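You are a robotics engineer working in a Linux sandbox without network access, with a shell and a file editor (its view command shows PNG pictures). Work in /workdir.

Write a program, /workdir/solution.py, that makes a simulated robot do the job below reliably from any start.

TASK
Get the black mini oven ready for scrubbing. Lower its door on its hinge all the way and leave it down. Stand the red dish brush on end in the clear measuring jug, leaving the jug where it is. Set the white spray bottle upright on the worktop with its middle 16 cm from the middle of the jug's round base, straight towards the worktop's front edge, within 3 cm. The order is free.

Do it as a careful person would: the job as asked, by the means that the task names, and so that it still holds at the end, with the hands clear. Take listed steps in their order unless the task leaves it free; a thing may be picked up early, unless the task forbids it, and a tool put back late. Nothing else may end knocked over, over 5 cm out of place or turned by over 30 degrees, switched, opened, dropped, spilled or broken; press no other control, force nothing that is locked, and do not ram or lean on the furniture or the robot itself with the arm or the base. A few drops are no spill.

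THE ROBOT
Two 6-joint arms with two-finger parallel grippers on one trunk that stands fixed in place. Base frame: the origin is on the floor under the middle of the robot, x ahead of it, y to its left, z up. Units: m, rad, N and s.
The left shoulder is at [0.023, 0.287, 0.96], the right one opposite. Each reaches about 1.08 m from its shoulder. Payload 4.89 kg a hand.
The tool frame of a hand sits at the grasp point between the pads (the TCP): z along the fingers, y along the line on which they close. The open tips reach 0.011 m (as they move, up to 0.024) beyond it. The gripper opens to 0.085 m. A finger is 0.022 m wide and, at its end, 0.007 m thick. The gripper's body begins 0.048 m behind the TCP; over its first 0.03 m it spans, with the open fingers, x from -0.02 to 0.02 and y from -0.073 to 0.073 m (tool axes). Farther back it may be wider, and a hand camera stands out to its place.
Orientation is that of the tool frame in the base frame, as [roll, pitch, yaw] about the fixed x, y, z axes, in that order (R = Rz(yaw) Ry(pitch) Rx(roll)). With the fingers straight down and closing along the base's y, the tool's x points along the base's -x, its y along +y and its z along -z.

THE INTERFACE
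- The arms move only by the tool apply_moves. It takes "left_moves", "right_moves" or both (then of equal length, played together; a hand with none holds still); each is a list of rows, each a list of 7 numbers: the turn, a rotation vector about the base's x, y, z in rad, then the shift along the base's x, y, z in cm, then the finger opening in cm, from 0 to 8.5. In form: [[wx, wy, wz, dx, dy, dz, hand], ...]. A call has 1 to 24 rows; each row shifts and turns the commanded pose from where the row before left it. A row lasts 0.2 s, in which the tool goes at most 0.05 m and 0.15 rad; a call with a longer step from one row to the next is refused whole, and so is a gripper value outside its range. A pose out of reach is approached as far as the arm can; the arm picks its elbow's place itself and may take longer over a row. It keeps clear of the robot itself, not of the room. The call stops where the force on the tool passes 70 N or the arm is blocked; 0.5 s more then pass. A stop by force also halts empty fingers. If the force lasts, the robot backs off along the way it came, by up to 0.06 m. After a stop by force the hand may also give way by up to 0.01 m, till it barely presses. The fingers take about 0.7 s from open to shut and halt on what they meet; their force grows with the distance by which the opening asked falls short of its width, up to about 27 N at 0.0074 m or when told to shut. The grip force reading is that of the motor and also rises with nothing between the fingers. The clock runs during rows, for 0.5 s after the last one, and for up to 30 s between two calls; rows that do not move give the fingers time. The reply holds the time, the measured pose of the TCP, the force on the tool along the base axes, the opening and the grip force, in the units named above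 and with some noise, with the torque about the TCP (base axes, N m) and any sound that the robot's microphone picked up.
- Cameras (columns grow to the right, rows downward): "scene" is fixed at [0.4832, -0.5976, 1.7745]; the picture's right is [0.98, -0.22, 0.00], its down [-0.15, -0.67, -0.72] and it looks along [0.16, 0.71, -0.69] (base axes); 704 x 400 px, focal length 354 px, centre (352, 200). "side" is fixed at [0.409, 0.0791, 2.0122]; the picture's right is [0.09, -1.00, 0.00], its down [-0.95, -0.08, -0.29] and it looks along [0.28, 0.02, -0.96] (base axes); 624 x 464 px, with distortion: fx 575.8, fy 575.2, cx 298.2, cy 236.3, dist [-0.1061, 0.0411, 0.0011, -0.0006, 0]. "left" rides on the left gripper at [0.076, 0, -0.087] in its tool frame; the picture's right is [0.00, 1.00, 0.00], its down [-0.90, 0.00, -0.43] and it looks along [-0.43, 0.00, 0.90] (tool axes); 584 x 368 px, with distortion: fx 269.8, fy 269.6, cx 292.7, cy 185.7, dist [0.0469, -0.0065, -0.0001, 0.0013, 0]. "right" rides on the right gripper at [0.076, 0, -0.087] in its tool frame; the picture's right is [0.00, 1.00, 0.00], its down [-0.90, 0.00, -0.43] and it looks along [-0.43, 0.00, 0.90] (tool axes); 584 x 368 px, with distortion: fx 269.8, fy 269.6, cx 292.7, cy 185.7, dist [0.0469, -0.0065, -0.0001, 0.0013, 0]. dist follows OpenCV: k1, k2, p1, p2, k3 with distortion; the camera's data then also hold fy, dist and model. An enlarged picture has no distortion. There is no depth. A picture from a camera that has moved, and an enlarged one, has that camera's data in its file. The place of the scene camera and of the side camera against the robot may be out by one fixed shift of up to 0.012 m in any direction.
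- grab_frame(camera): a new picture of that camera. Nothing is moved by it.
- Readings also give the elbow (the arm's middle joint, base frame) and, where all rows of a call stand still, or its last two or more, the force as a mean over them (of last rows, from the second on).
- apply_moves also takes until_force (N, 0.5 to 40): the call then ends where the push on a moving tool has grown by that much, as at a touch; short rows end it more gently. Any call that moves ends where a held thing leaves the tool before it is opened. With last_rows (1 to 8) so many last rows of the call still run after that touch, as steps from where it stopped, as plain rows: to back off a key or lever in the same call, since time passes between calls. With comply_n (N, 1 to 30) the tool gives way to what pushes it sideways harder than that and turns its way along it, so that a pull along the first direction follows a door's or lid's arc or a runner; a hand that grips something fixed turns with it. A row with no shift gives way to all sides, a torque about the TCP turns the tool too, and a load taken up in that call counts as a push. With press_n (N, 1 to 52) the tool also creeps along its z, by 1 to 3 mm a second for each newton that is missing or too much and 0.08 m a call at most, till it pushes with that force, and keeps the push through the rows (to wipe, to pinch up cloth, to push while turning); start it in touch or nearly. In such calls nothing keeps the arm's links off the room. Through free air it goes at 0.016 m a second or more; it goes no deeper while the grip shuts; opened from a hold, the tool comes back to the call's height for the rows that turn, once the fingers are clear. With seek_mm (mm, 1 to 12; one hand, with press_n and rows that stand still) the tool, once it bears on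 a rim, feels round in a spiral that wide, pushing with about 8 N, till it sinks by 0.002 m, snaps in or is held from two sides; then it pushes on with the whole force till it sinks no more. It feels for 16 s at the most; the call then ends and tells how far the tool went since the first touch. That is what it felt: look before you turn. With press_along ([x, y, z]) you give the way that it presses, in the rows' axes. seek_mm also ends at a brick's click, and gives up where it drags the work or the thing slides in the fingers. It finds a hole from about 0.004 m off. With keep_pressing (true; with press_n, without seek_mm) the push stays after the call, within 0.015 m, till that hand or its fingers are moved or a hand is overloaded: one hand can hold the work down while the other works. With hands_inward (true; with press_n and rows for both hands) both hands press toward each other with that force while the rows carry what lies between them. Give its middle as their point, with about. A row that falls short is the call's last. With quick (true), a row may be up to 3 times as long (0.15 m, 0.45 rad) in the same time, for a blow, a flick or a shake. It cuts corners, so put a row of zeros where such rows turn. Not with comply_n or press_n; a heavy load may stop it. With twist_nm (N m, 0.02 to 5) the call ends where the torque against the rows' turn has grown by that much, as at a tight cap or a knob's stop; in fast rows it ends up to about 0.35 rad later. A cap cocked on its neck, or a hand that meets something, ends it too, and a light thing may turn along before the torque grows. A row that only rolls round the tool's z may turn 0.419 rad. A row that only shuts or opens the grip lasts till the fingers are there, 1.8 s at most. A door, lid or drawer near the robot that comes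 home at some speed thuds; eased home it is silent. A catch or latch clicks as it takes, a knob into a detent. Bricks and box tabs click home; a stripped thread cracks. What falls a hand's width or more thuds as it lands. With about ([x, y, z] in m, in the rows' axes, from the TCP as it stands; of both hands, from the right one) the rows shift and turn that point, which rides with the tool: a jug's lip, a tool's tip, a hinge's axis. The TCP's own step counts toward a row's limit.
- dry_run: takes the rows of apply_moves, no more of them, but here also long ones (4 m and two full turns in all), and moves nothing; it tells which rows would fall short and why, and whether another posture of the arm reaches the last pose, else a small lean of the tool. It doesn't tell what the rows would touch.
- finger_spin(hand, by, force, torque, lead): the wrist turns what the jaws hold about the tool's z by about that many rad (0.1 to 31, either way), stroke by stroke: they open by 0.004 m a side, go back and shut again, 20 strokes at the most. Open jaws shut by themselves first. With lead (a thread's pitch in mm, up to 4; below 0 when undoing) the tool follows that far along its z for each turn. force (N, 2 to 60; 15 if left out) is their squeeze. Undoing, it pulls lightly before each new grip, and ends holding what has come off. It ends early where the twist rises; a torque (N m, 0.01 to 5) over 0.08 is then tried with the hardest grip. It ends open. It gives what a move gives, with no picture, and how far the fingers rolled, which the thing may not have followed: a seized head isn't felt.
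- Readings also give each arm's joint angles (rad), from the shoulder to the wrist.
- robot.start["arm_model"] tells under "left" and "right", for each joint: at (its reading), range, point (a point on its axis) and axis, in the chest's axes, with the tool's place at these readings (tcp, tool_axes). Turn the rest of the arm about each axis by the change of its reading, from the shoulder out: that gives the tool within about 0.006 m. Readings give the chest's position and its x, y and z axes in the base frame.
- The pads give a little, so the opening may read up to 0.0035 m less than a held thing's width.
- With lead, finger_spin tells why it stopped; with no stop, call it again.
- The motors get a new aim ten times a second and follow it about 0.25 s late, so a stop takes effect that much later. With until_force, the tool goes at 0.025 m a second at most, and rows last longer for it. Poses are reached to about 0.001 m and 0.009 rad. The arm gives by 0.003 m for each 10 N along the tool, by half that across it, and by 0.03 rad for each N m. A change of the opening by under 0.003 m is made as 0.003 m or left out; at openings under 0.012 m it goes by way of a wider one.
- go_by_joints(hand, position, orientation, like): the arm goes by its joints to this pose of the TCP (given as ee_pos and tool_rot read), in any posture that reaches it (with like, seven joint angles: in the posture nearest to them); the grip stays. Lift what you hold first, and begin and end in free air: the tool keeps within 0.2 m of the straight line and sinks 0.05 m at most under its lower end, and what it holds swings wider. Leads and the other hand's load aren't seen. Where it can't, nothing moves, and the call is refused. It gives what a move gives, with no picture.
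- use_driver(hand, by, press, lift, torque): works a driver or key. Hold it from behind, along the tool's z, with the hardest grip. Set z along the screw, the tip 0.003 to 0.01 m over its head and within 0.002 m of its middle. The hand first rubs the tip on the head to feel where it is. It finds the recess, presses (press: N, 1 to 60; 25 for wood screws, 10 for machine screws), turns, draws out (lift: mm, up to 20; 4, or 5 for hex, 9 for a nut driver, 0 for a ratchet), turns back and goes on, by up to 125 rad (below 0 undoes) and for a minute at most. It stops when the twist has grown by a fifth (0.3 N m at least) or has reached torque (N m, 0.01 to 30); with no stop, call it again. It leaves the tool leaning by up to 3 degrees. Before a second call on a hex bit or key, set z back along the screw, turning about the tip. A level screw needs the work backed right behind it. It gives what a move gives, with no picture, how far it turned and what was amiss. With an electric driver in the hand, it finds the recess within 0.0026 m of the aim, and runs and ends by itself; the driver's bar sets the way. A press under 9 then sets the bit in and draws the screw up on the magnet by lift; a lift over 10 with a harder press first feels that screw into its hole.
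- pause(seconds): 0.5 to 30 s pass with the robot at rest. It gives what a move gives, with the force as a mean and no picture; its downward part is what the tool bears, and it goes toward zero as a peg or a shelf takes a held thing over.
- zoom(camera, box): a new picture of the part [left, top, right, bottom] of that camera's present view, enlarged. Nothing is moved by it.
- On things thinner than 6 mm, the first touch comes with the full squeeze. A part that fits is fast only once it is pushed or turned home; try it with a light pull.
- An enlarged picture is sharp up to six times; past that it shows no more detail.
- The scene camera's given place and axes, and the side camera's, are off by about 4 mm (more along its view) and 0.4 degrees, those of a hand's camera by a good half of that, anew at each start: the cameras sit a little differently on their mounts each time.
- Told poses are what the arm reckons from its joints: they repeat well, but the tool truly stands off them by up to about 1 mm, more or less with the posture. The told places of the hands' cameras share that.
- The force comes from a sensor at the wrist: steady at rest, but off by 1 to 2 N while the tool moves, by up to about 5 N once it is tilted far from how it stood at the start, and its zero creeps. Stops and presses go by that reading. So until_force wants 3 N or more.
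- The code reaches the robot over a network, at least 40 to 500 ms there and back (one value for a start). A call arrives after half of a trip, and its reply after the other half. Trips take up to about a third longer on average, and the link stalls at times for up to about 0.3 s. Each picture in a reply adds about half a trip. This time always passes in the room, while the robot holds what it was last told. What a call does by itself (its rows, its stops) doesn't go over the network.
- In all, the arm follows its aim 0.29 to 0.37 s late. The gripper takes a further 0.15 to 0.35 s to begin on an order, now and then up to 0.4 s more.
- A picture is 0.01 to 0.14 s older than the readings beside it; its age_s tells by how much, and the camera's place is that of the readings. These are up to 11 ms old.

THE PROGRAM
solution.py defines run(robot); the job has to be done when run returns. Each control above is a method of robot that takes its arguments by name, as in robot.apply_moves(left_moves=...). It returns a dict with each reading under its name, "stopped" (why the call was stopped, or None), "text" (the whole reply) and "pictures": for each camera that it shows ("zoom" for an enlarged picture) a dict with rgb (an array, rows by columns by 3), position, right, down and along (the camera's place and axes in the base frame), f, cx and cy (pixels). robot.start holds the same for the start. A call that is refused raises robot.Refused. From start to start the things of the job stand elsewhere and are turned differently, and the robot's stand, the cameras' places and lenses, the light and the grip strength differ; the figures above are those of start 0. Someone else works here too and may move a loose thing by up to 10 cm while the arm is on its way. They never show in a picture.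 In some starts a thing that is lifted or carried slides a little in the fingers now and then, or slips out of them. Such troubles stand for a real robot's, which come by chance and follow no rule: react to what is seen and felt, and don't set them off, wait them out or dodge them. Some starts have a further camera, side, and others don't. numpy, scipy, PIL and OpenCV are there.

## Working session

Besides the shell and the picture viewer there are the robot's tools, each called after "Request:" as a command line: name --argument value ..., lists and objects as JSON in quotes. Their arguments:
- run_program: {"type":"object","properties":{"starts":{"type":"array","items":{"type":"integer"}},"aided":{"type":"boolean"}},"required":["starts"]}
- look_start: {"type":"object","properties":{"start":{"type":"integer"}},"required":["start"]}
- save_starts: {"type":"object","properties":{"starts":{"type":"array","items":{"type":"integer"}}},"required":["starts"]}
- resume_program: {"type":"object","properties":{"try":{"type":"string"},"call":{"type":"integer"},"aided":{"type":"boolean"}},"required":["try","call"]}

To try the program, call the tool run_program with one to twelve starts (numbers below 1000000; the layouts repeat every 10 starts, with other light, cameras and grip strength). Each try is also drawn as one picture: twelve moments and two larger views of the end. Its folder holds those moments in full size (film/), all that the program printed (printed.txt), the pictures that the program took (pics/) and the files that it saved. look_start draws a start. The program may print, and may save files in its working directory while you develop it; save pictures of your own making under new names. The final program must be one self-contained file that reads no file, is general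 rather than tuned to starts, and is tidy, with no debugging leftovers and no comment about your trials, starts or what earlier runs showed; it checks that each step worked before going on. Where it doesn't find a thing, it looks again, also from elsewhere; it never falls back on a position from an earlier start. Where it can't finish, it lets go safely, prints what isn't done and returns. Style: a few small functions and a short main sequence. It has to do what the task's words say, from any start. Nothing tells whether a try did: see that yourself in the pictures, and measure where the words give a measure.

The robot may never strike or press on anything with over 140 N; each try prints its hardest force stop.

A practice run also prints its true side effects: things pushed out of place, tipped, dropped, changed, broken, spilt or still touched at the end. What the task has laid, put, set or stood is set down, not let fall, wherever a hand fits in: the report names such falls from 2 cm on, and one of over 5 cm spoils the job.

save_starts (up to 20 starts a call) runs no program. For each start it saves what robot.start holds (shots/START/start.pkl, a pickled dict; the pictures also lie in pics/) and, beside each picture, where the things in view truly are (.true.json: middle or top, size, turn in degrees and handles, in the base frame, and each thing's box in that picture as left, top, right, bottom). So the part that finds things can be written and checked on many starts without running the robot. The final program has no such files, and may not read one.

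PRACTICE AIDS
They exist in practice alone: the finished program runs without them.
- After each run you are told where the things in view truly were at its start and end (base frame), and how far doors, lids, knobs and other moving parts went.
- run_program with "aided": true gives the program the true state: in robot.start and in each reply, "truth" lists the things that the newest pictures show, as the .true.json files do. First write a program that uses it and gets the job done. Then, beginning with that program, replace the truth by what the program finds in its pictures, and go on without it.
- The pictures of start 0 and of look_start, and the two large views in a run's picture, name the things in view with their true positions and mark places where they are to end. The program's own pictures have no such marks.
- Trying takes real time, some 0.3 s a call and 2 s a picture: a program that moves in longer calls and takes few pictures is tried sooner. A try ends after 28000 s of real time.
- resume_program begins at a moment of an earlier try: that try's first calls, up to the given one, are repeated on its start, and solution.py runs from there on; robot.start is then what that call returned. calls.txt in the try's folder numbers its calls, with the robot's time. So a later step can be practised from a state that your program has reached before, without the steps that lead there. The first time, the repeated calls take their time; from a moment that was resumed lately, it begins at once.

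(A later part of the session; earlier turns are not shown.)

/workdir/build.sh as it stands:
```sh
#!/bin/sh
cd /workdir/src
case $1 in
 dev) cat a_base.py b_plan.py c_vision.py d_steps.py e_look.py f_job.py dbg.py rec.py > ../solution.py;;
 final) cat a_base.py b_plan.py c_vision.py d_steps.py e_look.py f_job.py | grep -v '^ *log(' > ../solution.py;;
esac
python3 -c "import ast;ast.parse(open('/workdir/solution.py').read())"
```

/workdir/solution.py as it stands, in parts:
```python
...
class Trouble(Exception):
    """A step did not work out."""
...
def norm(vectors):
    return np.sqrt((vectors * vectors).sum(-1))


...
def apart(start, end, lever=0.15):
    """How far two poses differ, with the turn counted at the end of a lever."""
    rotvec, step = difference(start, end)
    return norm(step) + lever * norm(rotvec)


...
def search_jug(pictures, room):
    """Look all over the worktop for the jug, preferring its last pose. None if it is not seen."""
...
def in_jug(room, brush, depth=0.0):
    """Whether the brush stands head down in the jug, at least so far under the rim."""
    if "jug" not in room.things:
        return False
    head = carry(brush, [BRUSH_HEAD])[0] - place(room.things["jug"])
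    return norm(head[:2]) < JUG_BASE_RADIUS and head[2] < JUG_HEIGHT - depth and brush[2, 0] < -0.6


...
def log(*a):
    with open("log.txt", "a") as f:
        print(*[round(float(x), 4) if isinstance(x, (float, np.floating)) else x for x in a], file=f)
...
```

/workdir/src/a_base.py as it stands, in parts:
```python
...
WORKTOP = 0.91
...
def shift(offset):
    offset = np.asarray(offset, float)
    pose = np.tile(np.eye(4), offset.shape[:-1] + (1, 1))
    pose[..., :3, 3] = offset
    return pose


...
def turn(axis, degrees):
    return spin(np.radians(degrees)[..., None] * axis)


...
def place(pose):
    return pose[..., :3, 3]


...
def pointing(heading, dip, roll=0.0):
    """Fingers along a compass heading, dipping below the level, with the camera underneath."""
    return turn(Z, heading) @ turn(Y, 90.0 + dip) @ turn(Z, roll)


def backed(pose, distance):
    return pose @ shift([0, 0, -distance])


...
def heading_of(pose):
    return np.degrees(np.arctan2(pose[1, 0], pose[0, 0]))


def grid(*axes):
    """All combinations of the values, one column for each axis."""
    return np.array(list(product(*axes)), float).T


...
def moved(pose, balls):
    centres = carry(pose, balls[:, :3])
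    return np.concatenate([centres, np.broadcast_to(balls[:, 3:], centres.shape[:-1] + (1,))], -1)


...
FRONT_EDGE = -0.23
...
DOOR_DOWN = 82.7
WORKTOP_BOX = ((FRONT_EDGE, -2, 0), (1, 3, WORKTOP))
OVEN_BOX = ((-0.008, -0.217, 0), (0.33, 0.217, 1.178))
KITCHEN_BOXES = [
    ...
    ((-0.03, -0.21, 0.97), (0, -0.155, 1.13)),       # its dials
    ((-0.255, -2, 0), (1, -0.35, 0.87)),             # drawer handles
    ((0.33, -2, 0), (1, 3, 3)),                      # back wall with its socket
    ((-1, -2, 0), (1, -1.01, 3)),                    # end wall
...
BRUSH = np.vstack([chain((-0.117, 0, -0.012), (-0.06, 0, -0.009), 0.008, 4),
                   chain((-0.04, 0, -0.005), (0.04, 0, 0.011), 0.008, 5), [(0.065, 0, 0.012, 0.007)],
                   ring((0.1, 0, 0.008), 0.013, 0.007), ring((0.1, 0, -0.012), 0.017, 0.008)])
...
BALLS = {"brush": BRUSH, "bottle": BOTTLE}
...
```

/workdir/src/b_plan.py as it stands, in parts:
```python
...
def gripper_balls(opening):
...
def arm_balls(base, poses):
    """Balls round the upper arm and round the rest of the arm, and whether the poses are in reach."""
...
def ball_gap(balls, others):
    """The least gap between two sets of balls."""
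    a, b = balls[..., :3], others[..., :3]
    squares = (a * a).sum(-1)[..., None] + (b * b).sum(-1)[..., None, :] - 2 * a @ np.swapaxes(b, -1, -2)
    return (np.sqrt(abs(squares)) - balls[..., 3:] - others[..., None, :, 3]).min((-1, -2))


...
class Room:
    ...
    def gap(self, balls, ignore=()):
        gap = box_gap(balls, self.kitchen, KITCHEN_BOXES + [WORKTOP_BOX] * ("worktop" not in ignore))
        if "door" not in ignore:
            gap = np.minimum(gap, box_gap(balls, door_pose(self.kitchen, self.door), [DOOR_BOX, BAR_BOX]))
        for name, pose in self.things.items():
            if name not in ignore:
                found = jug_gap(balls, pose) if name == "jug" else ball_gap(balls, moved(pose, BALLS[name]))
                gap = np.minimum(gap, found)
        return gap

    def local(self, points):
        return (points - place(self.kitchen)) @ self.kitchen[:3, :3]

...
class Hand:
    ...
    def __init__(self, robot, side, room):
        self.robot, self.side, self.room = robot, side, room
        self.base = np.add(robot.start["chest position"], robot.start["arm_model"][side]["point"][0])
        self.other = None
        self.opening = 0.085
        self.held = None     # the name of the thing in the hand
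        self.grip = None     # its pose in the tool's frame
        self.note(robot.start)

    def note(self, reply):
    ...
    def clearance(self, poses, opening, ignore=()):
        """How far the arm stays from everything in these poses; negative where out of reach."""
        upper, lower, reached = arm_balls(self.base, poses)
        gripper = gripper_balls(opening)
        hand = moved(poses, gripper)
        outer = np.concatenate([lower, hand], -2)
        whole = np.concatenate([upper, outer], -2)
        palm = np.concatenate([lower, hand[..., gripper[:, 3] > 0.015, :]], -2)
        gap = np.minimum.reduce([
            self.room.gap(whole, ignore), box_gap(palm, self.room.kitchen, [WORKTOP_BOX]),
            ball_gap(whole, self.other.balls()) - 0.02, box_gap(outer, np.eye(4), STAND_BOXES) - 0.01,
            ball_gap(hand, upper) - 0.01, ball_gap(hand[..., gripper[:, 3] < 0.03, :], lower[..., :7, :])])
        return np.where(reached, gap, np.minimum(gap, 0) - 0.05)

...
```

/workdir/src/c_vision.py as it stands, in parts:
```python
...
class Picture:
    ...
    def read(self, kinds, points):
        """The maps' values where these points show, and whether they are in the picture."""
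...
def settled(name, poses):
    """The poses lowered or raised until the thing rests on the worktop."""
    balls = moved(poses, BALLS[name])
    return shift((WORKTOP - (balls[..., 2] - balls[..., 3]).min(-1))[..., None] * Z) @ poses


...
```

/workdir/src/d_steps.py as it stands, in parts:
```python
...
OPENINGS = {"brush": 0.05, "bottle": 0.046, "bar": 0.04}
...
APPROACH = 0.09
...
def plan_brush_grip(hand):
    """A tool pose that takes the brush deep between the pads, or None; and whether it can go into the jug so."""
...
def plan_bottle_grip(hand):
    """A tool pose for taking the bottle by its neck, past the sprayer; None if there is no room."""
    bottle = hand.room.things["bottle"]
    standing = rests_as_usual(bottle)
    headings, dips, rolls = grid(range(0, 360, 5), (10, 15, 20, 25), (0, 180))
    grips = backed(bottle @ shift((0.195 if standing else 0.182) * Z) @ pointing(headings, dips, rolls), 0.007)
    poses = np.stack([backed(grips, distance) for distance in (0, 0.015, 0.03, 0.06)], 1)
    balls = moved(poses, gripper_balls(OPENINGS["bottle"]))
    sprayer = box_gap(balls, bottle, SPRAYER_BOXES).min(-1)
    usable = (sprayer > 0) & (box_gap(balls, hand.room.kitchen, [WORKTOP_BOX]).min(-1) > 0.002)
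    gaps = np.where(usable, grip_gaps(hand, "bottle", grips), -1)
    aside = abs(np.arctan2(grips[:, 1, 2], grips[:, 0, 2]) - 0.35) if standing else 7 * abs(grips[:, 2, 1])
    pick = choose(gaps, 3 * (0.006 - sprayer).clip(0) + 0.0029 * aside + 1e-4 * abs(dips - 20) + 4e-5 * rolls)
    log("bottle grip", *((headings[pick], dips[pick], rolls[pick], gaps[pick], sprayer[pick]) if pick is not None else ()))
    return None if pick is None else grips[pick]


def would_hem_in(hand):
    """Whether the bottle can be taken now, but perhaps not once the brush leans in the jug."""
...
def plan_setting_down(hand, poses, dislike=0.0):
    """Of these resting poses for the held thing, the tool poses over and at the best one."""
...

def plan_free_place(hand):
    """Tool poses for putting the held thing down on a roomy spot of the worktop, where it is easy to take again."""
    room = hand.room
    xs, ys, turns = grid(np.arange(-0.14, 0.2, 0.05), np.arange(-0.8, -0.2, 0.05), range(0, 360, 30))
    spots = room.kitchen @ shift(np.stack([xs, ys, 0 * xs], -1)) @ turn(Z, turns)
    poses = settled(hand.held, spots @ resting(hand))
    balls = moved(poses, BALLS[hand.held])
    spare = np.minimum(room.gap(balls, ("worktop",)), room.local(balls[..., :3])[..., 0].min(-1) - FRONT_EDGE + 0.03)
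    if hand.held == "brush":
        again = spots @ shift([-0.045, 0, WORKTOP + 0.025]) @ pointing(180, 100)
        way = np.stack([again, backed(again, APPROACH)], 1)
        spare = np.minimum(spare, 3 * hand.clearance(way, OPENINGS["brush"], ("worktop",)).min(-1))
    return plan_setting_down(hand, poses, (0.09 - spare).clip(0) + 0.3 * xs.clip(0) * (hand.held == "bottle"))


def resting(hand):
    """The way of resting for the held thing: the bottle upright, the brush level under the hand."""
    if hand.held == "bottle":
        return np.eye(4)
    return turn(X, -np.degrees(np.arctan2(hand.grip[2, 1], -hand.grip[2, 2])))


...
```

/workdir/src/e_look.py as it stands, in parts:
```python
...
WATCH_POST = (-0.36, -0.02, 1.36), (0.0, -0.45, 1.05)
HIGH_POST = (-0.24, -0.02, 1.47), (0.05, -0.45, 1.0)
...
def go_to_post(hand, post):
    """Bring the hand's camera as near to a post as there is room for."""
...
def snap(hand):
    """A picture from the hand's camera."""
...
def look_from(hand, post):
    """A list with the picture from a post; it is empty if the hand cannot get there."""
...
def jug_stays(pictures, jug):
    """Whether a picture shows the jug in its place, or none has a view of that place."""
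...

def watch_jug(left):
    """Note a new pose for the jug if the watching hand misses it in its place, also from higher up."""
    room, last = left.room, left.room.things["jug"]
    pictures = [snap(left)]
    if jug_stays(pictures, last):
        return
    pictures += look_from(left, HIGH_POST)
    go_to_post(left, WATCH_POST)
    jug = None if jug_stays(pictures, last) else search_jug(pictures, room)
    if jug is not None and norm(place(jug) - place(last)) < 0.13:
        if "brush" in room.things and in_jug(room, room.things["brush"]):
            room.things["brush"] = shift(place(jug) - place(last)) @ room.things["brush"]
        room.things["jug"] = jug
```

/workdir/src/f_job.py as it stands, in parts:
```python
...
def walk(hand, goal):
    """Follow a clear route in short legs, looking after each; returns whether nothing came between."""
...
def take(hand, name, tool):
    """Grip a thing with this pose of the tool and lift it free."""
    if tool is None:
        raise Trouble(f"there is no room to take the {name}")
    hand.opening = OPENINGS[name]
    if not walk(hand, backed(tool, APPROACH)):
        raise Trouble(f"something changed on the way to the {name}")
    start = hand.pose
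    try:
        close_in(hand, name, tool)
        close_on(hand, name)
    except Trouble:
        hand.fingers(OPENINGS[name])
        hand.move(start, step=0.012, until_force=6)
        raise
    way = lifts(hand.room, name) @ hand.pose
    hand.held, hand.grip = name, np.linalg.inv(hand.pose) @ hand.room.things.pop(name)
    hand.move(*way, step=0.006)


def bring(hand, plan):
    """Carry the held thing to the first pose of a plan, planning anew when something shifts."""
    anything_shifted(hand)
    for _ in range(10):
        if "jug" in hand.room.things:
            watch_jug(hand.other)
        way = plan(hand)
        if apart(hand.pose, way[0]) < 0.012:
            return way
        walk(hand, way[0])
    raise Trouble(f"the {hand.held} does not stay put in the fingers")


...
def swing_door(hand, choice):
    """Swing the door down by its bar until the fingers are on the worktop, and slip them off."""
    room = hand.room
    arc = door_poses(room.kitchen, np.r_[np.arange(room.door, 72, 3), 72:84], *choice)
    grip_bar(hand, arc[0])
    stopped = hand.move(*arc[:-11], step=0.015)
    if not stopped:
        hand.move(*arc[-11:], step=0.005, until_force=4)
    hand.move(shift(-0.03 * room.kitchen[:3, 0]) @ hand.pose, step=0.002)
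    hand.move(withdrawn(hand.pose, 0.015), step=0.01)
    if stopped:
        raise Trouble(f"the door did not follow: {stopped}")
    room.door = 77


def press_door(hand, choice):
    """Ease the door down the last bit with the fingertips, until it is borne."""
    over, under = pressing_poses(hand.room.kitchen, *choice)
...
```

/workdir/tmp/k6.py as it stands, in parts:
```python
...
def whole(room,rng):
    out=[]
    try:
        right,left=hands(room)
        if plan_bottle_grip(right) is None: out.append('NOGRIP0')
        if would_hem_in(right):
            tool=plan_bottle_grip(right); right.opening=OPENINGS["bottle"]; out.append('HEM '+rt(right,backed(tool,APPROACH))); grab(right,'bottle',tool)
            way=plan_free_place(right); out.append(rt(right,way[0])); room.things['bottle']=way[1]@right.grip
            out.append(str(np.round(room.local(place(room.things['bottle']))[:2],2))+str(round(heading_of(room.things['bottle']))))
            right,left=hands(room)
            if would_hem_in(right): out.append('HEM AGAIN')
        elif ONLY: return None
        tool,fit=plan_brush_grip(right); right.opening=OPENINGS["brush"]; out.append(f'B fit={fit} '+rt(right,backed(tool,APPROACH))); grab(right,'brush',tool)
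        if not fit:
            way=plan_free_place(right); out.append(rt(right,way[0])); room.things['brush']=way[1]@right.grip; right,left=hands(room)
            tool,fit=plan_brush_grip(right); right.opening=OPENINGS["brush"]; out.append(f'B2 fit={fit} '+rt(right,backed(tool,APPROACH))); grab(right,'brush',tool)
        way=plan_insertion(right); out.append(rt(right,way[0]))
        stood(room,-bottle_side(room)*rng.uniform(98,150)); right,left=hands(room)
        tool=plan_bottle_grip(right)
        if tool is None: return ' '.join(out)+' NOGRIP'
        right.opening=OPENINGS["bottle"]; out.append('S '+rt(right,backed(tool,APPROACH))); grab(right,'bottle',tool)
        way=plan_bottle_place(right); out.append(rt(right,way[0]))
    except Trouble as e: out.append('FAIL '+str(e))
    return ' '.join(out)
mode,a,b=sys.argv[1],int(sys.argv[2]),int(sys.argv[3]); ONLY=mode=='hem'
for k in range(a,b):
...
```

```bash
cd /workdir && grep -n 'WORKTOP_BOX' src/[a-f]_*.py && python3 - <<'E'
def sub(f,a,b,n=1):
    s=open(f).read()
    assert s.count(a)==n,(f,a,s.count(a))
    open(f,'w').write(s.replace(a,b))
a='src/a_base.py'; b='src/b_plan.py'; d='src/d_steps.py'
sub(a,'''WORKTOP_BOX = ((FRONT_EDGE, -2, 0), (1, 3, WORKTOP))
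''','''WORKTOP_BOXES = [
    ((FRONT_EDGE, -2, 0), (1, 3, WORKTOP)),
    ((-0.255, -2, 0), (1, -0.35, 0.87)),             # drawer handles
]
''')
sub(a,'''    ((-0.255, -2, 0), (1, -0.35, 0.87)),             # drawer handles
    ((0.33''','''    ((0.33''')
sub(b,'KITCHEN_BOXES + [WORKTOP_BOX] * (','KITCHEN_BOXES + WORKTOP_BOXES * (')
sub(b,'[WORKTOP_BOX]','WORKTOP_BOXES')
sub(d,'[WORKTOP_BOX]','WORKTOP_BOXES')
s=open(d).read()
i=s.index('def plan_free_place'); j=s.index('def resting')
s=s[:i]+'''def plan_free_place(hand):
    """Tool poses for putting the held thing down on a roomy spot of the worktop, where it is easy to take again."""
    room = hand.room
    xs, ys, turns = grid(np.arange(-0.14, 0.2, 0.05), np.arange(-0.8, -0.15, 0.05), range(0, 360, 30))
    spots = room.kitchen @ shift(np.stack([xs, ys, 0 * xs], -1)) @ turn(Z, turns)
    poses = settled(hand.held, spots @ resting(hand))
    balls = moved(poses, BALLS[hand.held])
    spares = [room.gap(balls, ("worktop",)), room.local(balls[..., :3])[..., 0].min(-1) - FRONT_EDGE + 0.03]
    if hand.held == "brush":
        again = spots @ shift([-0.045, 0, WORKTOP + 0.025]) @ pointing(180, 100)
        way = np.stack([again, backed(again, APPROACH)], 1)
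        spares.append(3 * hand.clearance(way, OPENINGS["brush"], ("worktop",)).min(-1))
    else:
        spares.append(0.09 - 0.5 * xs)
        if "brush" in room.things:
            spares.append(0.6 * ball_gap(balls, moved(room.things["brush"], BRUSH)))
    return plan_setting_down(hand, poses, (0.09 - np.min(spares, 0)).clip(0))


'''+s[j:]
open(d,'w').write(s)
s=open('tmp/k6.py').read()
s=s.replace("if would_hem_in(right):\n            tool","if FORCE and plan_bottle_grip(right) is not None or would_hem_in(right):\n            tool").replace("ONLY=mode=='hem'","ONLY=mode=='hem'; FORCE=len(sys.argv)>4")
s=s.replace("tool,fit=plan_brush_grip(right); right.opening","tool,fit=plan_brush_grip(right)\n        if tool is None: return ' '.join(out)+' NOBRUSH'\n        right.opening",1)
s=s.replace("room.things['brush']=way[1]@right.grip;","room.things['brush']=way[1]@right.grip; out.append(str(np.round(room.local(place(room.things['brush']))[:2],2))+str(round(heading_of(room.things['brush']))));")
open('tmp/k6.py','w').write(s)
E
export OMP_NUM_THREADS=1 OPENBLAS_NUM_THREADS=1; ( (python3 tmp/k6.py real 0 10 f; python3 tmp/k6.py real 4 5;  python3 tmp/k6.py real 14 15;  python3 tmp/k6.py hem 0 110) > tmp/o1.txt &  python3 tmp/k6.py rand 0 32 f > tmp/o2.txt; wait); cut -c1-190 tmp/o1.txt tmp/o2.txt
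```

```text
src/a_base.py:135:WORKTOP_BOX = ((FRONT_EDGE, -2, 0), (1, 3, WORKTOP))
src/b_plan.py:102:        gap = box_gap(balls, self.kitchen, KITCHEN_BOXES + [WORKTOP_BOX] * ("worktop" not in ignore))
src/b_plan.py:185:            self.room.gap(whole, ignore), box_gap(palm, self.room.kitchen, [WORKTOP_BOX]),
src/d_steps.py:115:    usable = (sprayer > 0) & (box_gap(balls, hand.room.kitchen, [WORKTOP_BOX]).min(-1) > 0.002)
0 [0.73 0.27] [ 0.03 -0.41] [ 0.13 -0.32] [-0.14 -0.44] HEM - 0.026 [-0.09 -0.75]0 B fit=True - 0.028 S 0.039 - 8s
1 [0.78 0.27] [ 0.02 -0.47] [ 0.11 -0.32] [-0.17 -0.43] HEM 0.045 0.024 [-0.09 -0.75]30 B fit=True 0.021 0.028 S 0.04 - 13s
2 [0.78 0.27] [ 0.1  -0.48] [ 0.17 -0.31] [-0.15 -0.28] HEM 0.044 0.028 [-0.09 -0.5 ]90 B fit=True - 0.018 S - - 9s
3 [0.83 0.26] [ 0.1  -0.59] [ 0.19 -0.41] [ 0.03 -0.37] HEM 0.045 0.021 [-0.09 -0.55]90 B fit=False 0.04 0.02 [-0.14 -0.25]-90 B2 fit=True 0.027 0.027 S - - 14s
4 [0.73 0.32] [ 0.16 -0.48] [ 0.19 -0.29] [-0.1  -0.17] HEM - 0.012 [-0.04 -0.45]91 B fit=False 0.033 0.012 [-0.14 -0.2 ]91 B2 fit=True - 0.027 S - - 12s
5 [0.73 0.32] [ 0.08 -0.5 ] [ 0.2  -0.48] [-0.04 -0.36] HEM - 0.015 [-0.09 -0.65]60 B fit=True 0.024 0.016 S - - 8s
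6 [0.78 0.37] [ 0.16 -0.5 ] [ 0.2  -0.29] [-0.01 -0.49] HEM - 0.012 [-0.14 -0.3 ]89 B fit=True - 0.03 S - - 6s
7 [0.78 0.32] [ 0.16 -0.5 ] [ 0.19 -0.3 ] [-0.06 -0.5 ] HEM - 0.022 [-0.14 -0.25]90 B fit=True - 0.028 S - - 7s
8 [0.62 0.32] [ 0.09 -0.51] [ 0.19 -0.28] [-0.09 -0.42] HEM 0.033 0.012 [-0.09 -0.75]29 B fit=True - 0.028 S 0.036 - 11s
9 [0.83 0.22] [ 0.15 -0.53] [ 0.21 -0.34] [-0.1  -0.26] HEM 0.05 0.036 [-0.04 -0.6 ]89 B fit=True - 0.012 S - - 8s
4 [0.73 0.32] [ 0.16 -0.48] [ 0.19 -0.29] [-0.1  -0.17] B fit=False 0.033 0.012 [-0.14 -0.2 ]91 B2 fit=True - 0.028 S - 0.012 10s
14 [0.73 0.32] [ 0.16 -0.47] [ 0.19 -0.28] [-0.1  -0.16] B fit=False 0.03 0.012 [-0.14 -0.2 ]89 B2 fit=True - 0.028 S 0.038 0.012 13s
6 [0.73 0.27] [ 0.11 -0.51] [ 0.22 -0.32] [-0.02 -0.39] HEM 0.042 0.022 [-0.09 -0.7 ]30 B fit=True 0.032 0.024 S 0.039 - 14s
13 [0.8  0.36] [ 0.05 -0.48] [ 0.22 -0.39] [-0.11 -0.3 ] HEM 0.045 0.015 [-0.09 -0.65]60 B fit=True - 0.028 S - - 9s
16 [0.74 0.28] [ 0.11 -0.52] [ 0.21 -0.36] [-0.04 -0.36] HEM 0.045 0.034 [-0.09 -0.7 ]60 B fit=True 0.021 0.024 S 0.039 - 13s
18 [0.7  0.33] [ 0.09 -0.55] [ 0.22 -0.33] [-0.02 -0.29] HEM 0.038 0.024 [-0.09 -0.5 ]90 B fit=True 0.047 0.016 S - - 12s
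23 [0.77 0.32] [ 0.07 -0.54] [ 0.18 -0.3 ] [-0.12 -0.43] HEM - 0.018 [-0.09 -0.75]30 B fit=True - 0.022 S 0.041 0.034 12s
27 [0.77 0.26] [ 0.07 -0.51] [ 0.21 -0.31] [-0.16 -0.44] HEM - 0.02 [-0.09 -0.75]30 B fit=True - 0.025 S 0.04 - 9s
37 [0.77 0.32] [ 0.06 -0.52] [ 0.16 -0.32] [-0.08 -0.12] HEM 0.045 0.042 [-0.14 -0.45]90 B fit=False 0.017 0.013 [-0.09 -0.7 ]90 B2 fit=True - 0.028 S - - 13s
40 [0.77 0.33] [ 0.07 -0.54] [ 0.18 -0.39] [-0.15 -0.39] HEM 0.045 0.036 [-0.09 -0.7 ]30 B fit=True - 0.021 S 0.039 - 10s
41 [0.82 0.34] [ 0.07 -0.44] [ 0.2  -0.36] [-0.05 -0.28] HEM - 0.029 [-0.09 -0.6 ]90 B fit=True 0.034 0.021 S 0.03 - 12s
86 [0.75 0.24] [ 0.08 -0.45] [ 0.19 -0.3 ] [-0.1  -0.47] HEM 0.045 0.017 [-0.14 -0.2 ]90 B fit=True 0.012 0.021 S - - 8s
89 [0.74 0.34] [ 0.09 -0.52] [ 0.19 -0.36] [-0.08 -0.37] HEM 0.042 0.013 [-0.09 -0.7 ]30 B fit=True - 0.028 S 0.039 - 11s
93 [0.83 0.3 ] [ 0.05 -0.5 ] [ 0.18 -0.32] [-0.12 -0.21] HEM - 0.02 [-0.14 -0.5 ]90 B fit=False 0.039 0.02 [-0.09 -0.75]60 B2 fit=True 0.023 0.027 S - - 11s
104 [0.8  0.33] [ 0.08 -0.54] [ 0.15 -0.31] [-0.01 -0.35] HEM - 0.024 [-0.09 -0.7 ]60 B fit=True - 0.025 S 0.039 - 7s
106 [0.83 0.22] [ 0.07 -0.5 ] [ 0.22 -0.38] [-0.09 -0.44] HEM 0.045 0.013 [-0.09 -0.75]60 B fit=True - 0.029 S 0.039 - 10s
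108 [0.8  0.32] [ 0.07 -0.46] [ 0.18 -0.33] [-0.09 -0.4 ] HEM 0.043 0.023 [-0.09 -0.7 ]30 B fit=True - 0.022 S 0.039 - 11s
109 [0.73 0.35] [ 0.09 -0.45] [ 0.2  -0.31] [-0.16 -0.25] HEM 0.043 0.02 [-0.09 -0.6 ]60 B fit=True - 0.018 S - - 8s
0 [0.75 0.26] [ 0.17 -0.56] [ 0.2 -0.4] [-0.01 -0.45] HEM 0.05 0.024 [-0.14 -0.65]90 B fit=False 0.039 0.037 [-0.14 -0.25]90 B2 fit=True - 0.027 S 0.038 - 15s
1 [0.73 0.37] [ 0.16 -0.48] [ 0.14 -0.31] [-0.1  -0.34] HEM - 0.026 [-0.04 -0.6 ]60 B fit=False - 0.028 [-0.14 -0.35]-90 B2 fit=True 0.033 0.03 S - - 11s
2 [0.67 0.26] [ 0.17 -0.55] [ 0.17 -0.31] [-0.12 -0.5 ] HEM - 0.033 [-0.14 -0.2 ]90 B fit=True - 0.028 S - - 7s
3 [0.64 0.25] [ 0.17 -0.48] [ 0.11 -0.35] [-0.06 -0.46] HEM - 0.028 [-0.09 -0.8 ]0 B fit=True - 0.021 S 0.044 - 8s
4 [0.82 0.3 ] [ 0.2  -0.55] [ 0.17 -0.35] [ 0.01 -0.45] HEM - 0.027 [-0.14 -0.6 ]90 B fit=True 0.027 0.022 S - - 9s
5 [0.79 0.35] [ 0.13 -0.52] [ 0.11 -0.35] [-0.07 -0.5 ] HEM - - [-0.14 -0.3 ]90 B fit=True - 0.029 S - - 4s
6 [0.73 0.27] [ 0.11 -0.51] [ 0.22 -0.32] [-0.02 -0.39] HEM 0.042 0.022 [-0.09 -0.7 ]30 B fit=True 0.032 0.024 S 0.039 - 13s
7 [0.75 0.36] [ 0.17 -0.53] [ 0.14 -0.3 ] [-0.16 -0.19] HEM - 0.015 [-0.04 -0.5 ]90 B fit=True - 0.027 S - - 6s
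8 [0.69 0.38] [ 0.1  -0.45] [ 0.2  -0.35] [-0.07 -0.37] HEM 0.039 0.027 [-0.09 -0.65]30 B fit=True 0.033 0.028 S - - 10s
9 [0.8  0.26] [ 0.17 -0.55] [ 0.21 -0.31] [-0.09 -0.44] HEM - 0.029 [-0.09 -0.7 ]60 B fit=True - 0.029 S 0.039 - 8s
10 [0.82 0.25] [ 0.09 -0.48] [ 0.14 -0.32] [-0.13 -0.42] HEM 0.045 0.024 [-0.14 -0.7 ]60 B fit=False - - [-0.14 -0.4 ]90 B2 fit=True - 0.025 S 0.041 - 10s
11 [0.65 0.29] [ 0.11 -0.49] [ 0.18 -0.37] [-0.13 -0.2 ] HEM 0.045 0.028 [-0.09 -0.5 ]90 B fit=True - 0.021 S - - 9s
12 [0.67 0.37] [ 0.05 -0.48] [ 0.11 -0.37] [-0.07 -0.34] HEM 0.045 0.015 [-0.14 -0.55]90 B fit=True 0.042 0.021 S - - 11s
13 [0.8  0.36] [ 0.05 -0.48] [ 0.22 -0.39] [-0.11 -0.3 ] HEM 0.045 0.015 [-0.09 -0.65]60 B fit=True - 0.028 S - - 10s
14 [0.79 0.27] [ 0.16 -0.55] [ 0.18 -0.31] [-0.08 -0.32] HEM - 0.032 [-0.09 -0.65]60 B fit=True 0.02 0.012 S - - 9s
15 [0.77 0.35] [ 0.1  -0.55] [ 0.17 -0.38] [-0.01 -0.38] HEM 0.045 0.015 [-0.09 -0.65]60 B fit=True - 0.022 S - - 9s
16 [0.74 0.28] [ 0.11 -0.52] [ 0.21 -0.36] [-0.04 -0.36] HEM 0.045 0.034 [-0.09 -0.7 ]60 B fit=True 0.021 0.024 S 0.039 - 12s
17 [0.8  0.24] [ 0.13 -0.51] [ 0.13 -0.35] [-0.07 -0.28] HEM - 0.029 [-0.04 -0.6 ]90 B fit=True - 0.012 S - - 7s
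18 [0.7  0.33] [ 0.09 -0.55] [ 0.22 -0.33] [-0.02 -0.29] HEM 0.038 0.024 [-0.09 -0.5 ]90 B fit=True 0.047 0.016 S - - 11s
19 [0.71 0.37] [ 0.09 -0.55] [ 0.14 -0.31] [ 0.  -0.3] HEM - 0.026 [-0.14 -0.55]90 NOBRUSH 5s
20 [0.68 0.29] [ 0.07 -0.49] [ 0.15 -0.39] [-0.14 -0.13] HEM 0.042 0.014 [-0.14 -0.45]90 B fit=True 0.034 0.015 S - - 11s
21 [0.78 0.31] [ 0.19 -0.51] [ 0.15 -0.32] [-0.07 -0.52] HEM - 0.032 [-0.14 -0.2 ]90 B fit=True - 0.028 S - - 7s
22 [0.7  0.24] [ 0.14 -0.55] [ 0.16 -0.36] [-0.11 -0.2 ] HEM - 0.04 [-0.04 -0.5 ]90 B fit=True 0.019 0.015 S - - 8s
23 [0.77 0.32] [ 0.07 -0.54] [ 0.18 -0.3 ] [-0.12 -0.43] HEM - 0.018 [-0.09 -0.75]30 B fit=True - 0.022 S 0.041 0.034 11s
24 [0.69 0.28] [ 0.14 -0.49] [ 0.17 -0.33] [ 0.02 -0.49] HEM 0.045 0.018 [-0.14 -0.25]90 B fit=True - 0.028 S - - 8s
25 [0.65 0.21] [ 0.09 -0.5 ] [ 0.15 -0.38] [-0.02 -0.3 ] HEM 0.039 0.015 [-0.09 -0.55]90 B fit=True 0.037 0.027 S - - 10s
26 [0.72 0.25] [ 0.13 -0.51] [ 0.22 -0.34] [-0.12 -0.42] HEM 0.038 0.028 [-0.09 -0.65]60 B fit=True 0.067 0.029 S - - 10s
27 [0.77 0.26] [ 0.07 -0.51] [ 0.21 -0.31] [-0.16 -0.44] HEM - 0.02 [-0.09 -0.75]30 B fit=True - 0.025 S 0.04 - 9s
28 [0.8  0.36] [ 0.1  -0.45] [ 0.2  -0.39] [ 0.04 -0.38] HEM 0.045 0.013 [-0.14 -0.3 ]90 B fit=False 0.015 0.012 [-0.09 -0.6 ]-90 B2 fit=True - 0.03 S - - 14s
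29 [0.63 0.3 ] [ 0.17 -0.47] [ 0.22 -0.3 ] [-0.03 -0.45] HEM 0.04 0.017 [-0.14 -0.65]60 B fit=True 0.013 0.023 S 0.036 - 12s
30 [0.67 0.28] [ 0.06 -0.48] [ 0.19 -0.3 ] [-0.09 -0.48] HEM - 0.016 [-0.14 -0.2 ]90 B fit=True - 0.012 S - - 7s
31 [0.81 0.22] [ 0.12 -0.52] [ 0.13 -0.31] [-0.02 -0.39] HEM - 0.029 [-0.09 -0.7 ]60 B fit=True - 0.026 S 0.039 - 6s
```

```bash
cd /workdir && ./build.sh dev && cat >> solution.py <<'E'
_w = would_hem_in
def would_hem_in(hand):
    log("hem really", _w(hand))
    return hand.room.local(place(hand.room.things["bottle"]))[0] > 0.08
E
```

```text
(no output)
```

Request:
run_program --starts '[84,81,88,80]' --aided true

```text
start 84: the program ran to its end; ended at 328 s after 236 calls; force stops 0; side effects: none; picture: runs/028_start84/film.png
truly, at the start (base frame, m): mini oven door middle [0.727, 0.359, 1.053], turned to -0.0 degrees (shut 0.0, open 88.0); dish brush middle [0.625, 0.151, 0.93], turned 147.0 degrees; jug top [0.889, -0.156, 0.914], turned -90.0 degrees; spray bottle middle [0.919, 0.035, 1.045], turned -90.0 degrees; mini oven temperature dial middle [0.713, 0.138, 1.102], turned to 0.0 degrees (shut 0.0, open 270.0)
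truly, at the end (base frame, m): mini oven door middle [0.607, 0.359, 0.948], turned to 82.7 degrees (shut 0.0, open 88.0); dish brush middle [0.868, -0.186, 1.025], turned 36.0 degrees; jug top [0.889, -0.156, 0.914], turned -90.0 degrees; spray bottle middle [0.729, -0.15, 1.045], turned -90.0 degrees; right red kitchen unit worktop top [0.808, 0.322, 0.91], turned -90.0 degrees; spray bottle trigger middle [0.729, -0.114, 1.135], turned to -0.0 degrees (shut 0.0, open 20.0); mini oven temperature dial middle [0.713, 0.138, 1.102], turned to 0.0 degrees (shut 0.0, open 270.0); mini oven timer dial middle [0.713, 0.138, 1.004], turned to 0.0 degrees (shut 0.0, open 270.0)
truly, parts that move: mini oven door turns from 0 (shut) to 88 (open) degrees: -0 at the start, -0 to 82.7 on the way, 82.7 at the end; mini oven temperature dial turns from 0 (shut) to 270 (open) degrees: 0 at the start, 0 to 0 on the way, 0 at the end; mini oven timer dial turns from 0 (shut) to 270 (open) degrees: 0 at the start, 0 to 0 on the way, 0 at the end; spray bottle trigger turns from 0 (shut) to 20 (open) degrees: -0 at the start, -0 to -0 on the way, -0 at the end; top right red kitchen unit drawer slides from 0 (shut) to 475 (open) mm: 0 at the start, 0 to 0 on the way, 0 at the end; right red kitchen unit cupboard door turns from 0 (shut) to 94 (open) degrees: 0 at the start, 0 to 0 on the way, 0 at the end

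start 81: the program ran to its end; ended at 299 s after 203 calls; force stops 0; side effects: none; picture: runs/028_start81/film.png
truly, at the start (base frame, m): mini oven door middle [0.777, 0.309, 1.053], turned to -0.0 degrees (shut 0.0, open 88.0); dish brush middle [0.613, -0.163, 0.93], turned 121.0 degrees; jug top [0.8, -0.198, 0.914], turned -90.0 degrees; spray bottle middle [0.886, -0.047, 1.045], turned -90.0 degrees
truly, at the end (base frame, m): mini oven door middle [0.657, 0.309, 0.948], turned to 82.7 degrees (shut 0.0, open 88.0); dish brush middle [0.802, -0.157, 1.024], turned -64.0 degrees; jug top [0.8, -0.198, 0.914], turned -90.0 degrees; spray bottle middle [0.642, -0.199, 1.045], turned -151.0 degrees; right red kitchen unit worktop top [0.858, 0.272, 0.91], turned -90.0 degrees; spray bottle trigger middle [0.674, -0.181, 1.135], turned to -0.0 degrees (shut 0.0, open 20.0); mini oven temperature dial middle [0.763, 0.088, 1.102], turned to 0.0 degrees (shut 0.0, open 270.0); measuring jug middle [0.8, -0.213, 0.982], turned -90.0 degrees; mini oven timer dial middle [0.763, 0.088, 1.004], turned to 0.0 degrees (shut 0.0, open 270.0)
truly, parts that move: mini oven door turns from 0 (shut) to 88 (open) degrees: -0 at the start, -0 to 82.7 on the way, 82.7 at the end; mini oven temperature dial turns from 0 (shut) to 270 (open) degrees: 0 at the start, 0 to 0 on the way, 0 at the end; spray bottle trigger turns from 0 (shut) to 20 (open) degrees: -0 at the start, -0 to -0 on the way, -0 at the end; mini oven timer dial turns from 0 (shut) to 270 (open) degrees: 0 at the start, 0 to 0 on the way, 0 at the end; top right red kitchen unit drawer slides from 0 (shut) to 475 (open) mm: 0 at the start, 0 to 0 on the way, 0 at the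 end; second right red kitchen unit drawer slides from 0 (shut) to 475 (open) mm: 0 at the start, 0 to 0 on the way, 0 at the end; right red kitchen unit cupboard door turns from 0 (shut) to 94 (open) degrees: 0 at the start, 0 to 0 on the way, 0 at the end

start 88: the program ran to its end; ended at 346 s after 218 calls; force stops 0; side effects: none; picture: runs/028_start88/film.png
truly, at the start (base frame, m): mini oven door middle [0.627, 0.359, 1.053], turned to -0.0 degrees (shut 0.0, open 88.0); dish brush middle [0.53, -0.107, 0.93], turned 61.0 degrees; jug top [0.705, -0.184, 0.914], turned -90.0 degrees; spray bottle middle [0.814, 0.041, 1.045], turned -90.0 degrees; mini oven temperature dial middle [0.613, 0.138, 1.102], turned to 0.0 degrees (shut 0.0, open 270.0); mini oven timer dial middle [0.613, 0.138, 1.004], turned to 0.0 degrees (shut 0.0, open 270.0)
truly, at the end (base frame, m): mini oven door middle [0.507, 0.359, 0.948], turned to 82.7 degrees (shut 0.0, open 88.0); dish brush middle [0.705, -0.144, 1.023], turned -69.0 degrees; jug top [0.705, -0.184, 0.914], turned -90.0 degrees; spray bottle middle [0.547, -0.184, 1.045], turned -151.0 degrees; right red kitchen unit worktop top [0.708, 0.322, 0.91], turned -90.0 degrees; spray bottle trigger middle [0.579, -0.166, 1.135], turned to -0.0 degrees (shut 0.0, open 20.0); mini oven temperature dial middle [0.613, 0.138, 1.102], turned to 0.0 degrees (shut 0.0, open 270.0); mini oven timer dial middle [0.613, 0.138, 1.004], turned to 0.0 degrees (shut 0.0, open 270.0); measuring jug middle [0.705, -0.199, 0.982], turned -90.0 degrees
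truly, parts that move: mini oven door turns from 0 (shut) to 88 (open) degrees: -0 at the start, -0 to 82.7 on the way, 82.7 at the end; mini oven temperature dial turns from 0 (shut) to 270 (open) degrees: 0 at the start, 0 to 0 on the way, 0 at the end; mini oven timer dial turns from 0 (shut) to 270 (open) degrees: 0 at the start, 0 to 0 on the way, 0 at the end; spray bottle trigger turns from 0 (shut) to 20 (open) degrees: -0 at the start, -0 to -0 on the way, -0 at the end; top right red kitchen unit drawer slides from 0 (shut) to 475 (open) mm: 0 at the start, 0 to 0 on the way, 0 at the end; second right red kitchen unit drawer slides from 0 (shut) to 475 (open) mm: 0 at the start, 0 to 0 on the way, 0 at the end; right red kitchen unit cupboard door turns from 0 (shut) to 94 (open) degrees: 0 at the start, 0 to 0 on the way, 0 at the end
place_bottle: something changed on the way to the bottle
place_bottle: something changed on the way to the bottle

start 80: the program ran to its end; ended at 298 s after 189 calls; force stops 0; side effects: none; picture: runs/028_start80/film.png
truly, at the start (base frame, m): mini oven door middle [0.727, 0.309, 1.053], turned to -0.0 degrees (shut 0.0, open 88.0); dish brush middle [0.591, -0.17, 0.93], turned 103.0 degrees; jug top [0.757, -0.135, 0.914], turned -90.0 degrees; spray bottle middle [0.859, -0.048, 1.045], turned -90.0 degrees; mini oven temperature dial middle [0.713, 0.088, 1.102], turned to 0.0 degrees (shut 0.0, open 270.0)
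truly, at the end (base frame, m): mini oven door middle [0.607, 0.309, 0.948], turned to 82.7 degrees (shut 0.0, open 88.0); dish brush middle [0.748, -0.097, 1.025], turned -56.0 degrees; jug top [0.757, -0.135, 0.914], turned -90.0 degrees; spray bottle middle [0.602, -0.136, 1.045], turned -149.0 degrees; right red kitchen unit worktop top [0.808, 0.272, 0.91], turned -90.0 degrees; spray bottle trigger middle [0.634, -0.117, 1.135], turned to -0.0 degrees (shut 0.0, open 20.0); mini oven temperature dial middle [0.713, 0.088, 1.102], turned to 0.0 degrees (shut 0.0, open 270.0); mini oven timer dial middle [0.713, 0.088, 1.004], turned to 0.0 degrees (shut 0.0, open 270.0); measuring jug middle [0.757, -0.15, 0.982], turned -90.0 degrees
truly, parts that move: mini oven door turns from 0 (shut) to 88 (open) degrees: -0 at the start, -0 to 82.7 on the way, 82.7 at the end; mini oven temperature dial turns from 0 (shut) to 270 (open) degrees: 0 at the start, 0 to 0 on the way, 0 at the end; spray bottle trigger turns from 0 (shut) to 20 (open) degrees: -0 at the start, -0 to -0 on the way, -0 at the end; mini oven timer dial turns from 0 (shut) to 270 (open) degrees: 0 at the start, 0 to 0 on the way, 0 at the end; top right red kitchen unit drawer slides from 0 (shut) to 475 (open) mm: 0 at the start, 0 to 0 on the way, 0 at the end; second right red kitchen unit drawer slides from 0 (shut) to 475 (open) mm: 0 at the start, 0 to 0 on the way, 0 at the end; right red kitchen unit cupboard door turns from 0 (shut) to 94 (open) degrees: 0 at the start, 0 to 0 on the way, 0 at the end
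```

```bash
cd /workdir && grep -n "TROUBLE" runs/028_start88/log.txt; n=$(grep -n "TROUBLE" runs/028_start88/log.txt | head -1 | cut -d: -f1); sed -n "$((n-22)),$((n+50))p" runs/028_start88/log.txt | grep -v "^post" | cut -c1-200
```

```text
205:TROUBLE something changed on the way to the bottle
229:TROUBLE something changed on the way to the bottle
move right [ 0.506 -0.066  1.24 ] gap 0.0853 F [-1.2, 1.1, -0.1] None 
move right [ 0.434 -0.029  1.303] gap 0.0853 F [-0.5, 0.6, -0.1] None 
  truth 65 [('dish brus', [0.705, -0.144, 1.023], -69.0, 116), ('jug', [0.705, -0.184, 0.914], -90.0, None), ('spray bot', [0.543, -0.377, 1.045], -151.0, 0)] -0.0 [0.627, 0.32, 0.932]
move right [ 0.429 -0.275  1.308] gap 0.0853 F [-0.6, 1.0, -0.1] None 
  truth 67 [('dish brus', [0.705, -0.144, 1.023], -69.0, 116), ('jug', [0.705, -0.184, 0.914], -90.0, None), ('spray bot', [0.543, -0.377, 1.045], -151.0, 0)] -0.0 [0.627, 0.32, 0.932]
  search bottle [ 0.542 -0.377  0.91 ] yaw 27.7301 up 1.0 share 0.78 found 0.0234 [0.996 0.989 0.025 0.011 0.02  0.024 1.   ]
  search brush [ 0.707 -0.141  1.02 ] yaw -70.7346 up -0.4145 share 0.6251 found 0.0091 [-0.065 -0.17   0.728  1.     0.716  0.703 -0.66 ]
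  search jug [ 0.706 -0.182  0.91 ] -90.0 0.8834 1.1762
DUE ['place_bottle', 'lower_door']
bottle grip 345.0 20.0 0.0 0.0309 0.0088
route right gap 0.0309 cost 0.3667 1 [ 0.429 -0.275  1.308  0.437 -0.306  1.257  0.438 -0.36   1.189  0.453 -0.397  1.138]
move right [ 0.438 -0.306  1.257] gap 0.0464 F [-1.3, 0.5, -0.4] None 
  truth 69 [('dish brus', [0.705, -0.144, 1.023], -69.0, 116), ('jug', [0.705, -0.184, 0.914], -90.0, None), ('spray bot', [0.543, -0.377, 1.045], -151.0, 0)] -0.0 [0.627, 0.32, 0.932]
  still bottle 0.7536 0.024
move right [ 0.438 -0.357  1.192] gap 0.0464 F [-2.2, 1.6, 0.7] None 
  truth 71 [('dish brus', [0.705, -0.144, 1.023], -69.0, 116), ('jug', [0.705, -0.184, 0.914], -90.0, None), ('spray bot', [0.543, -0.377, 1.045], -151.0, 0)] -0.0 [0.627, 0.32, 0.932]
  still bottle 0.7335 0.0224
move right [ 0.437 -0.357  1.192] gap 0.0464 F [-2.1, 1.3, 0.4] None 
  truth 73 [('dish brus', [0.705, -0.144, 1.023], -69.0, 116), ('jug', [0.705, -0.184, 0.914], -90.0, None), ('spray bot', [0.543, -0.377, 1.045], -151.0, 0)] -0.0 [0.627, 0.32, 0.932]
  still bottle 0.7292 0.0222
TROUBLE something changed on the way to the bottle
move right [ 0.434 -0.031  1.303] gap 0.0464 F [-0.8, 0.8, -0.1] None 
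move right [ 0.435 -0.03   1.303] gap 0.0853 F [-0.8, 0.4, 0.0] None 
  truth 74 [('dish brus', [0.705, -0.144, 1.023], -69.0, 116), ('jug', [0.705, -0.184, 0.914], -90.0, None), ('spray bot', [0.543, -0.377, 1.045], -151.0, 0)] -0.0 [0.627, 0.32, 0.932]
move right [ 0.428 -0.275  1.308] gap 0.0853 F [-1.2, 0.3, -0.5] None 
  truth 76 [('dish brus', [0.705, -0.144, 1.023], -69.0, 116), ('jug', [0.705, -0.184, 0.914], -90.0, None), ('spray bot', [0.543, -0.377, 1.045], -151.0, 0)] -0.0 [0.627, 0.32, 0.932]
  search bottle [ 0.542 -0.377  0.91 ] yaw 27.7891 up 1.0 share 0.7901 found 0.0236 [0.999 0.997 0.022 0.028 0.02  0.023 1.   ]
  search brush [ 0.708 -0.14   1.02 ] yaw -71.5988 up -0.4151 share 0.6339 found 0.0093 [-0.051 -0.165  0.703  0.992  0.702  0.714  1.   ]
  search jug [ 0.707 -0.182  0.91 ] -93.0 0.8904 1.2417
DUE ['place_bottle', 'lower_door']
bottle grip 345.0 20.0 0.0 0.0312 0.0088
route right gap 0.0312 cost 0.3647 1 [ 0.428 -0.275  1.308  0.434 -0.319  1.251  0.442 -0.355  1.195  0.453 -0.397  1.138]
move right [ 0.435 -0.318  1.251] gap 0.0464 F [-1.5, 0.4, -0.2] None 
  truth 78 [('dish brus', [0.705, -0.144, 1.023], -69.0, 116), ('jug', [0.705, -0.184, 0.914], -90.0, None), ('spray bot', [0.543, -0.377, 1.045], -151.0, 0)] -0.0 [0.627, 0.32, 0.932]
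  still bottle 0.7575 0.0238
move right [ 0.442 -0.355  1.195] gap 0.0464 F [-2.4, 1.8, 0.1] None 
  truth 80 [('dish brus', [0.705, -0.144, 1.023], -69.0, 116), ('jug', [0.705, -0.184, 0.914], -90.0, None), ('spray bot', [0.543, -0.377, 1.045], -151.0, 0)] -0.0 [0.627, 0.32, 0.932]
  still bottle 0.7357 0.0222
move right [ 0.444 -0.362  1.186] gap 0.0464 F [-2.7, 1.4, 0.0] None 
  truth 82 [('dish brus', [0.705, -0.144, 1.023], -69.0, 116), ('jug', [0.705, -0.184, 0.914], -90.0, None), ('spray bot', [0.543, -0.377, 1.045], -151.0, 0)] -0.0 [0.627, 0.32, 0.932]
  still bottle 0.7384 0.0217
TROUBLE something changed on the way to the bottle
route right gap 0.0312 cost 0.483 1 [ 0.444 -0.362  1.186  0.436 -0.283  1.214  0.435 -0.142  1.264  0.434 -0.03   1.303]
move right [ 0.436 -0.283  1.213] gap 0.0464 F [-1.9, 1.1, 0.1] None 
move right [ 0.435 -0.141  1.265] gap 0.0464 F [-1.1, 0.6, -0.3] None 
move right [ 0.433 -0.031  1.302] gap 0.0464 F [-0.5, 0.8, -0.1] None 
move right [ 0.434 -0.031  1.302] gap 0.0853 F [-0.1, 0.5, 0.0] None 
  truth 83 [('dish brus', [0.705, -0.144, 1.023], -69.0, 116), ('jug', [0.705, -0.184, 0.914], -90.0, None), ('spray bot', [0.543, -0.377, 1.045], -151.0, 0)] -0.0 [0.627, 0.32, 0.932]
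move right [ 0.429 -0.275  1.308] gap 0.0853 F [-0.8, 0.5, -0.5] None 
  truth 85 [('dish brus', [0.705, -0.144, 1.023], -69.0, 116), ('jug', [0.705, -0.184, 0.914], -90.0, None), ('spray bot', [0.543, -0.377, 1.045], -151.0, 0)] -0.0 [0.627, 0.32, 0.932]
  search bottle [ 0.542 -0.377  0.91 ] yaw 28.5202 up 1.0 share 0.7845 found 0.0235 [ 0.998  0.927  0.021  0.023  0.02  -0.003  1.   ]
  search brush [ 0.708 -0.141  1.02 ] yaw -70.8021 up -0.413 share 0.6293 found 0.0092 [-0.064 -0.158  0.712  0.99   0.722  0.719  1.   ]
  search jug [ 0.708 -0.182  0.91 ] -93.0 0.884 1.2648
DUE ['place_bottle', 'lower_door']
bottle grip 0.0 20.0 0.0 0.052 0.0083
route right gap 0.0386 cost 0.3722 1 [ 0.429 -0.275  1.308  0.434 -0.343  1.24   0.444 -0.376  1.211  0.462 -0.421  1.138]
move right [ 0.434 -0.343  1.241] gap 0.0464 F [-1.8, 1.2, 0.0] None 
  truth 87 [('dish brus', [0.705, -0.144, 1.023], -69.0, 116), ('jug', [0.705, -0.184, 0.914], -90.0, None), ('spray bot', [0.543, -0.377, 1.045], -151.0, 0)] -0.0 [0.627, 0.32, 0.932]
  still bottle 0.7252 0.0226
move right [ 0.445 -0.376  1.211] gap 0.0464 F [-2.5, 1.2, 0.3] None 
  truth 89 [('dish brus', [0.705, -0.144, 1.023], -69.0, 116), ('jug', [0.705, -0.184, 0.914], -90.0, None), ('spray bot', [0.543, -0.377, 1.045], -151.0, 0)] -0.0 [0.627, 0.32, 0.932]
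  still bottle 0.6638 0.0182
move right [ 0.463 -0.421  1.138] gap 0.0464 F [-3.8, 1.5, 0.6] None 
  truth 91 [('dish brus', [0.705, -0.144, 1.023], -69.0, 116), ('jug', [0.705, -0.184, 0.914], -90.0, None), ('spray bot', [0.543, -0.377, 1.045], -151.0, 0)] -0.0 [0.627, 0.32, 0.932]
  still bottle 0.7891 0.0181
```

```bash
cd /workdir && python3 - <<'E'
def sub(f,a,b,n=1):
    s=open(f).read()
    assert s.count(a)==n,(f,a,s.count(a))
    open(f,'w').write(s.replace(a,b))
b='src/b_plan.py'; e='src/e_look.py'; f='src/f_job.py'
sub(b,'''        self.held = None     # the name of the thing in the hand
        self.grip = None     # its pose in the tool's frame
''','''        self.held = None       # the name of the thing in the hand
        self.grip = None       # its pose in the tool's frame
        self.dead_ends = []    # poses that turned out to be out of reach
''')
sub(b,'''            if stopped:
                return stopped
        return None
''','''            if stopped:
                return stopped
        if apart(self.pose, poses[-1]) > 0.015:
            self.dead_ends.append(poses[-1])
            log("DEAD END", place(poses[-1]))
        return None
''')
sub(b,'''        upper, lower, reached = arm_balls(self.base, poses)
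        gripper = gripper_balls(opening)
''','''        upper, lower, reached = arm_balls(self.base, poses)
        for end in self.dead_ends:
            reached &= apart(poses, end) > 0.035
        gripper = gripper_balls(opening)
''')
s=open(e).read()
i=s.index('def watch_jug')
s=s[:i]+'''def watch_jug(left):
    """Whether the watching hand misses the jug in its place, also from higher up, and finds it nearby; notes where."""
    room, last = left.room, left.room.things.get("jug")
    pictures = [snap(left)]
    if last is None or jug_stays(pictures, last):
        return False
    pictures += look_from(left, HIGH_POST)
    go_to_post(left, WATCH_POST)
    jug = None if jug_stays(pictures, last) else search_jug(pictures, room)
    if jug is None or norm(place(jug) - place(last)) > 0.13:
        return False
    if "brush" in room.things and in_jug(room, room.things["brush"]):
        room.things["brush"] = shift(place(jug) - place(last)) @ room.things["brush"]
    room.things["jug"] = jug
    return norm(place(jug) - place(last)) > 0.012
'''
open(e,'w').write(s)
sub(f,'''        if "jug" in hand.room.things:
            watch_jug(hand.other)
''','''        watch_jug(hand.other)
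''')
sub(f,'''    if not walk(hand, backed(tool, APPROACH)):
        raise Trouble(f"something changed on the way to the {name}")
''','''    if not walk(hand, backed(tool, APPROACH)) or watch_jug(hand.other):
        raise Trouble(f"something came between on the way to the {name}")
''')
E
./build.sh dev && cat >> solution.py <<'E'
_survey = survey
def survey(right):
    _survey(right)
    survey.n = getattr(survey, "n", 0) + 1
    T = right.room.things
    lie = {1: ("brush", (0.02, -0.07, 0)), 2: ("jug", (0.03, -0.06, 0)), 4: ("bottle", (-0.07, 0.0, 0))}.get(survey.n)
    if lie:
        log("LIE", lie); T[lie[0]] = shift(lie[1]) @ T[lie[0]]
E
tail -c 300 src/e_look.py; head -c 200 src/f_job.py | cat -A | head -5
```

```text
e or norm(place(jug) - place(last)) > 0.13:
        return False
    if "brush" in room.things and in_jug(room, room.things["brush"]):
        room.things["brush"] = shift(place(jug) - place(last)) @ room.things["brush"]
    room.things["jug"] = jug
    return norm(place(jug) - place(last)) > 0.012
$
$
# ---------------------------------------------------------------- handling things$
$
def walk(hand, goal):$
```

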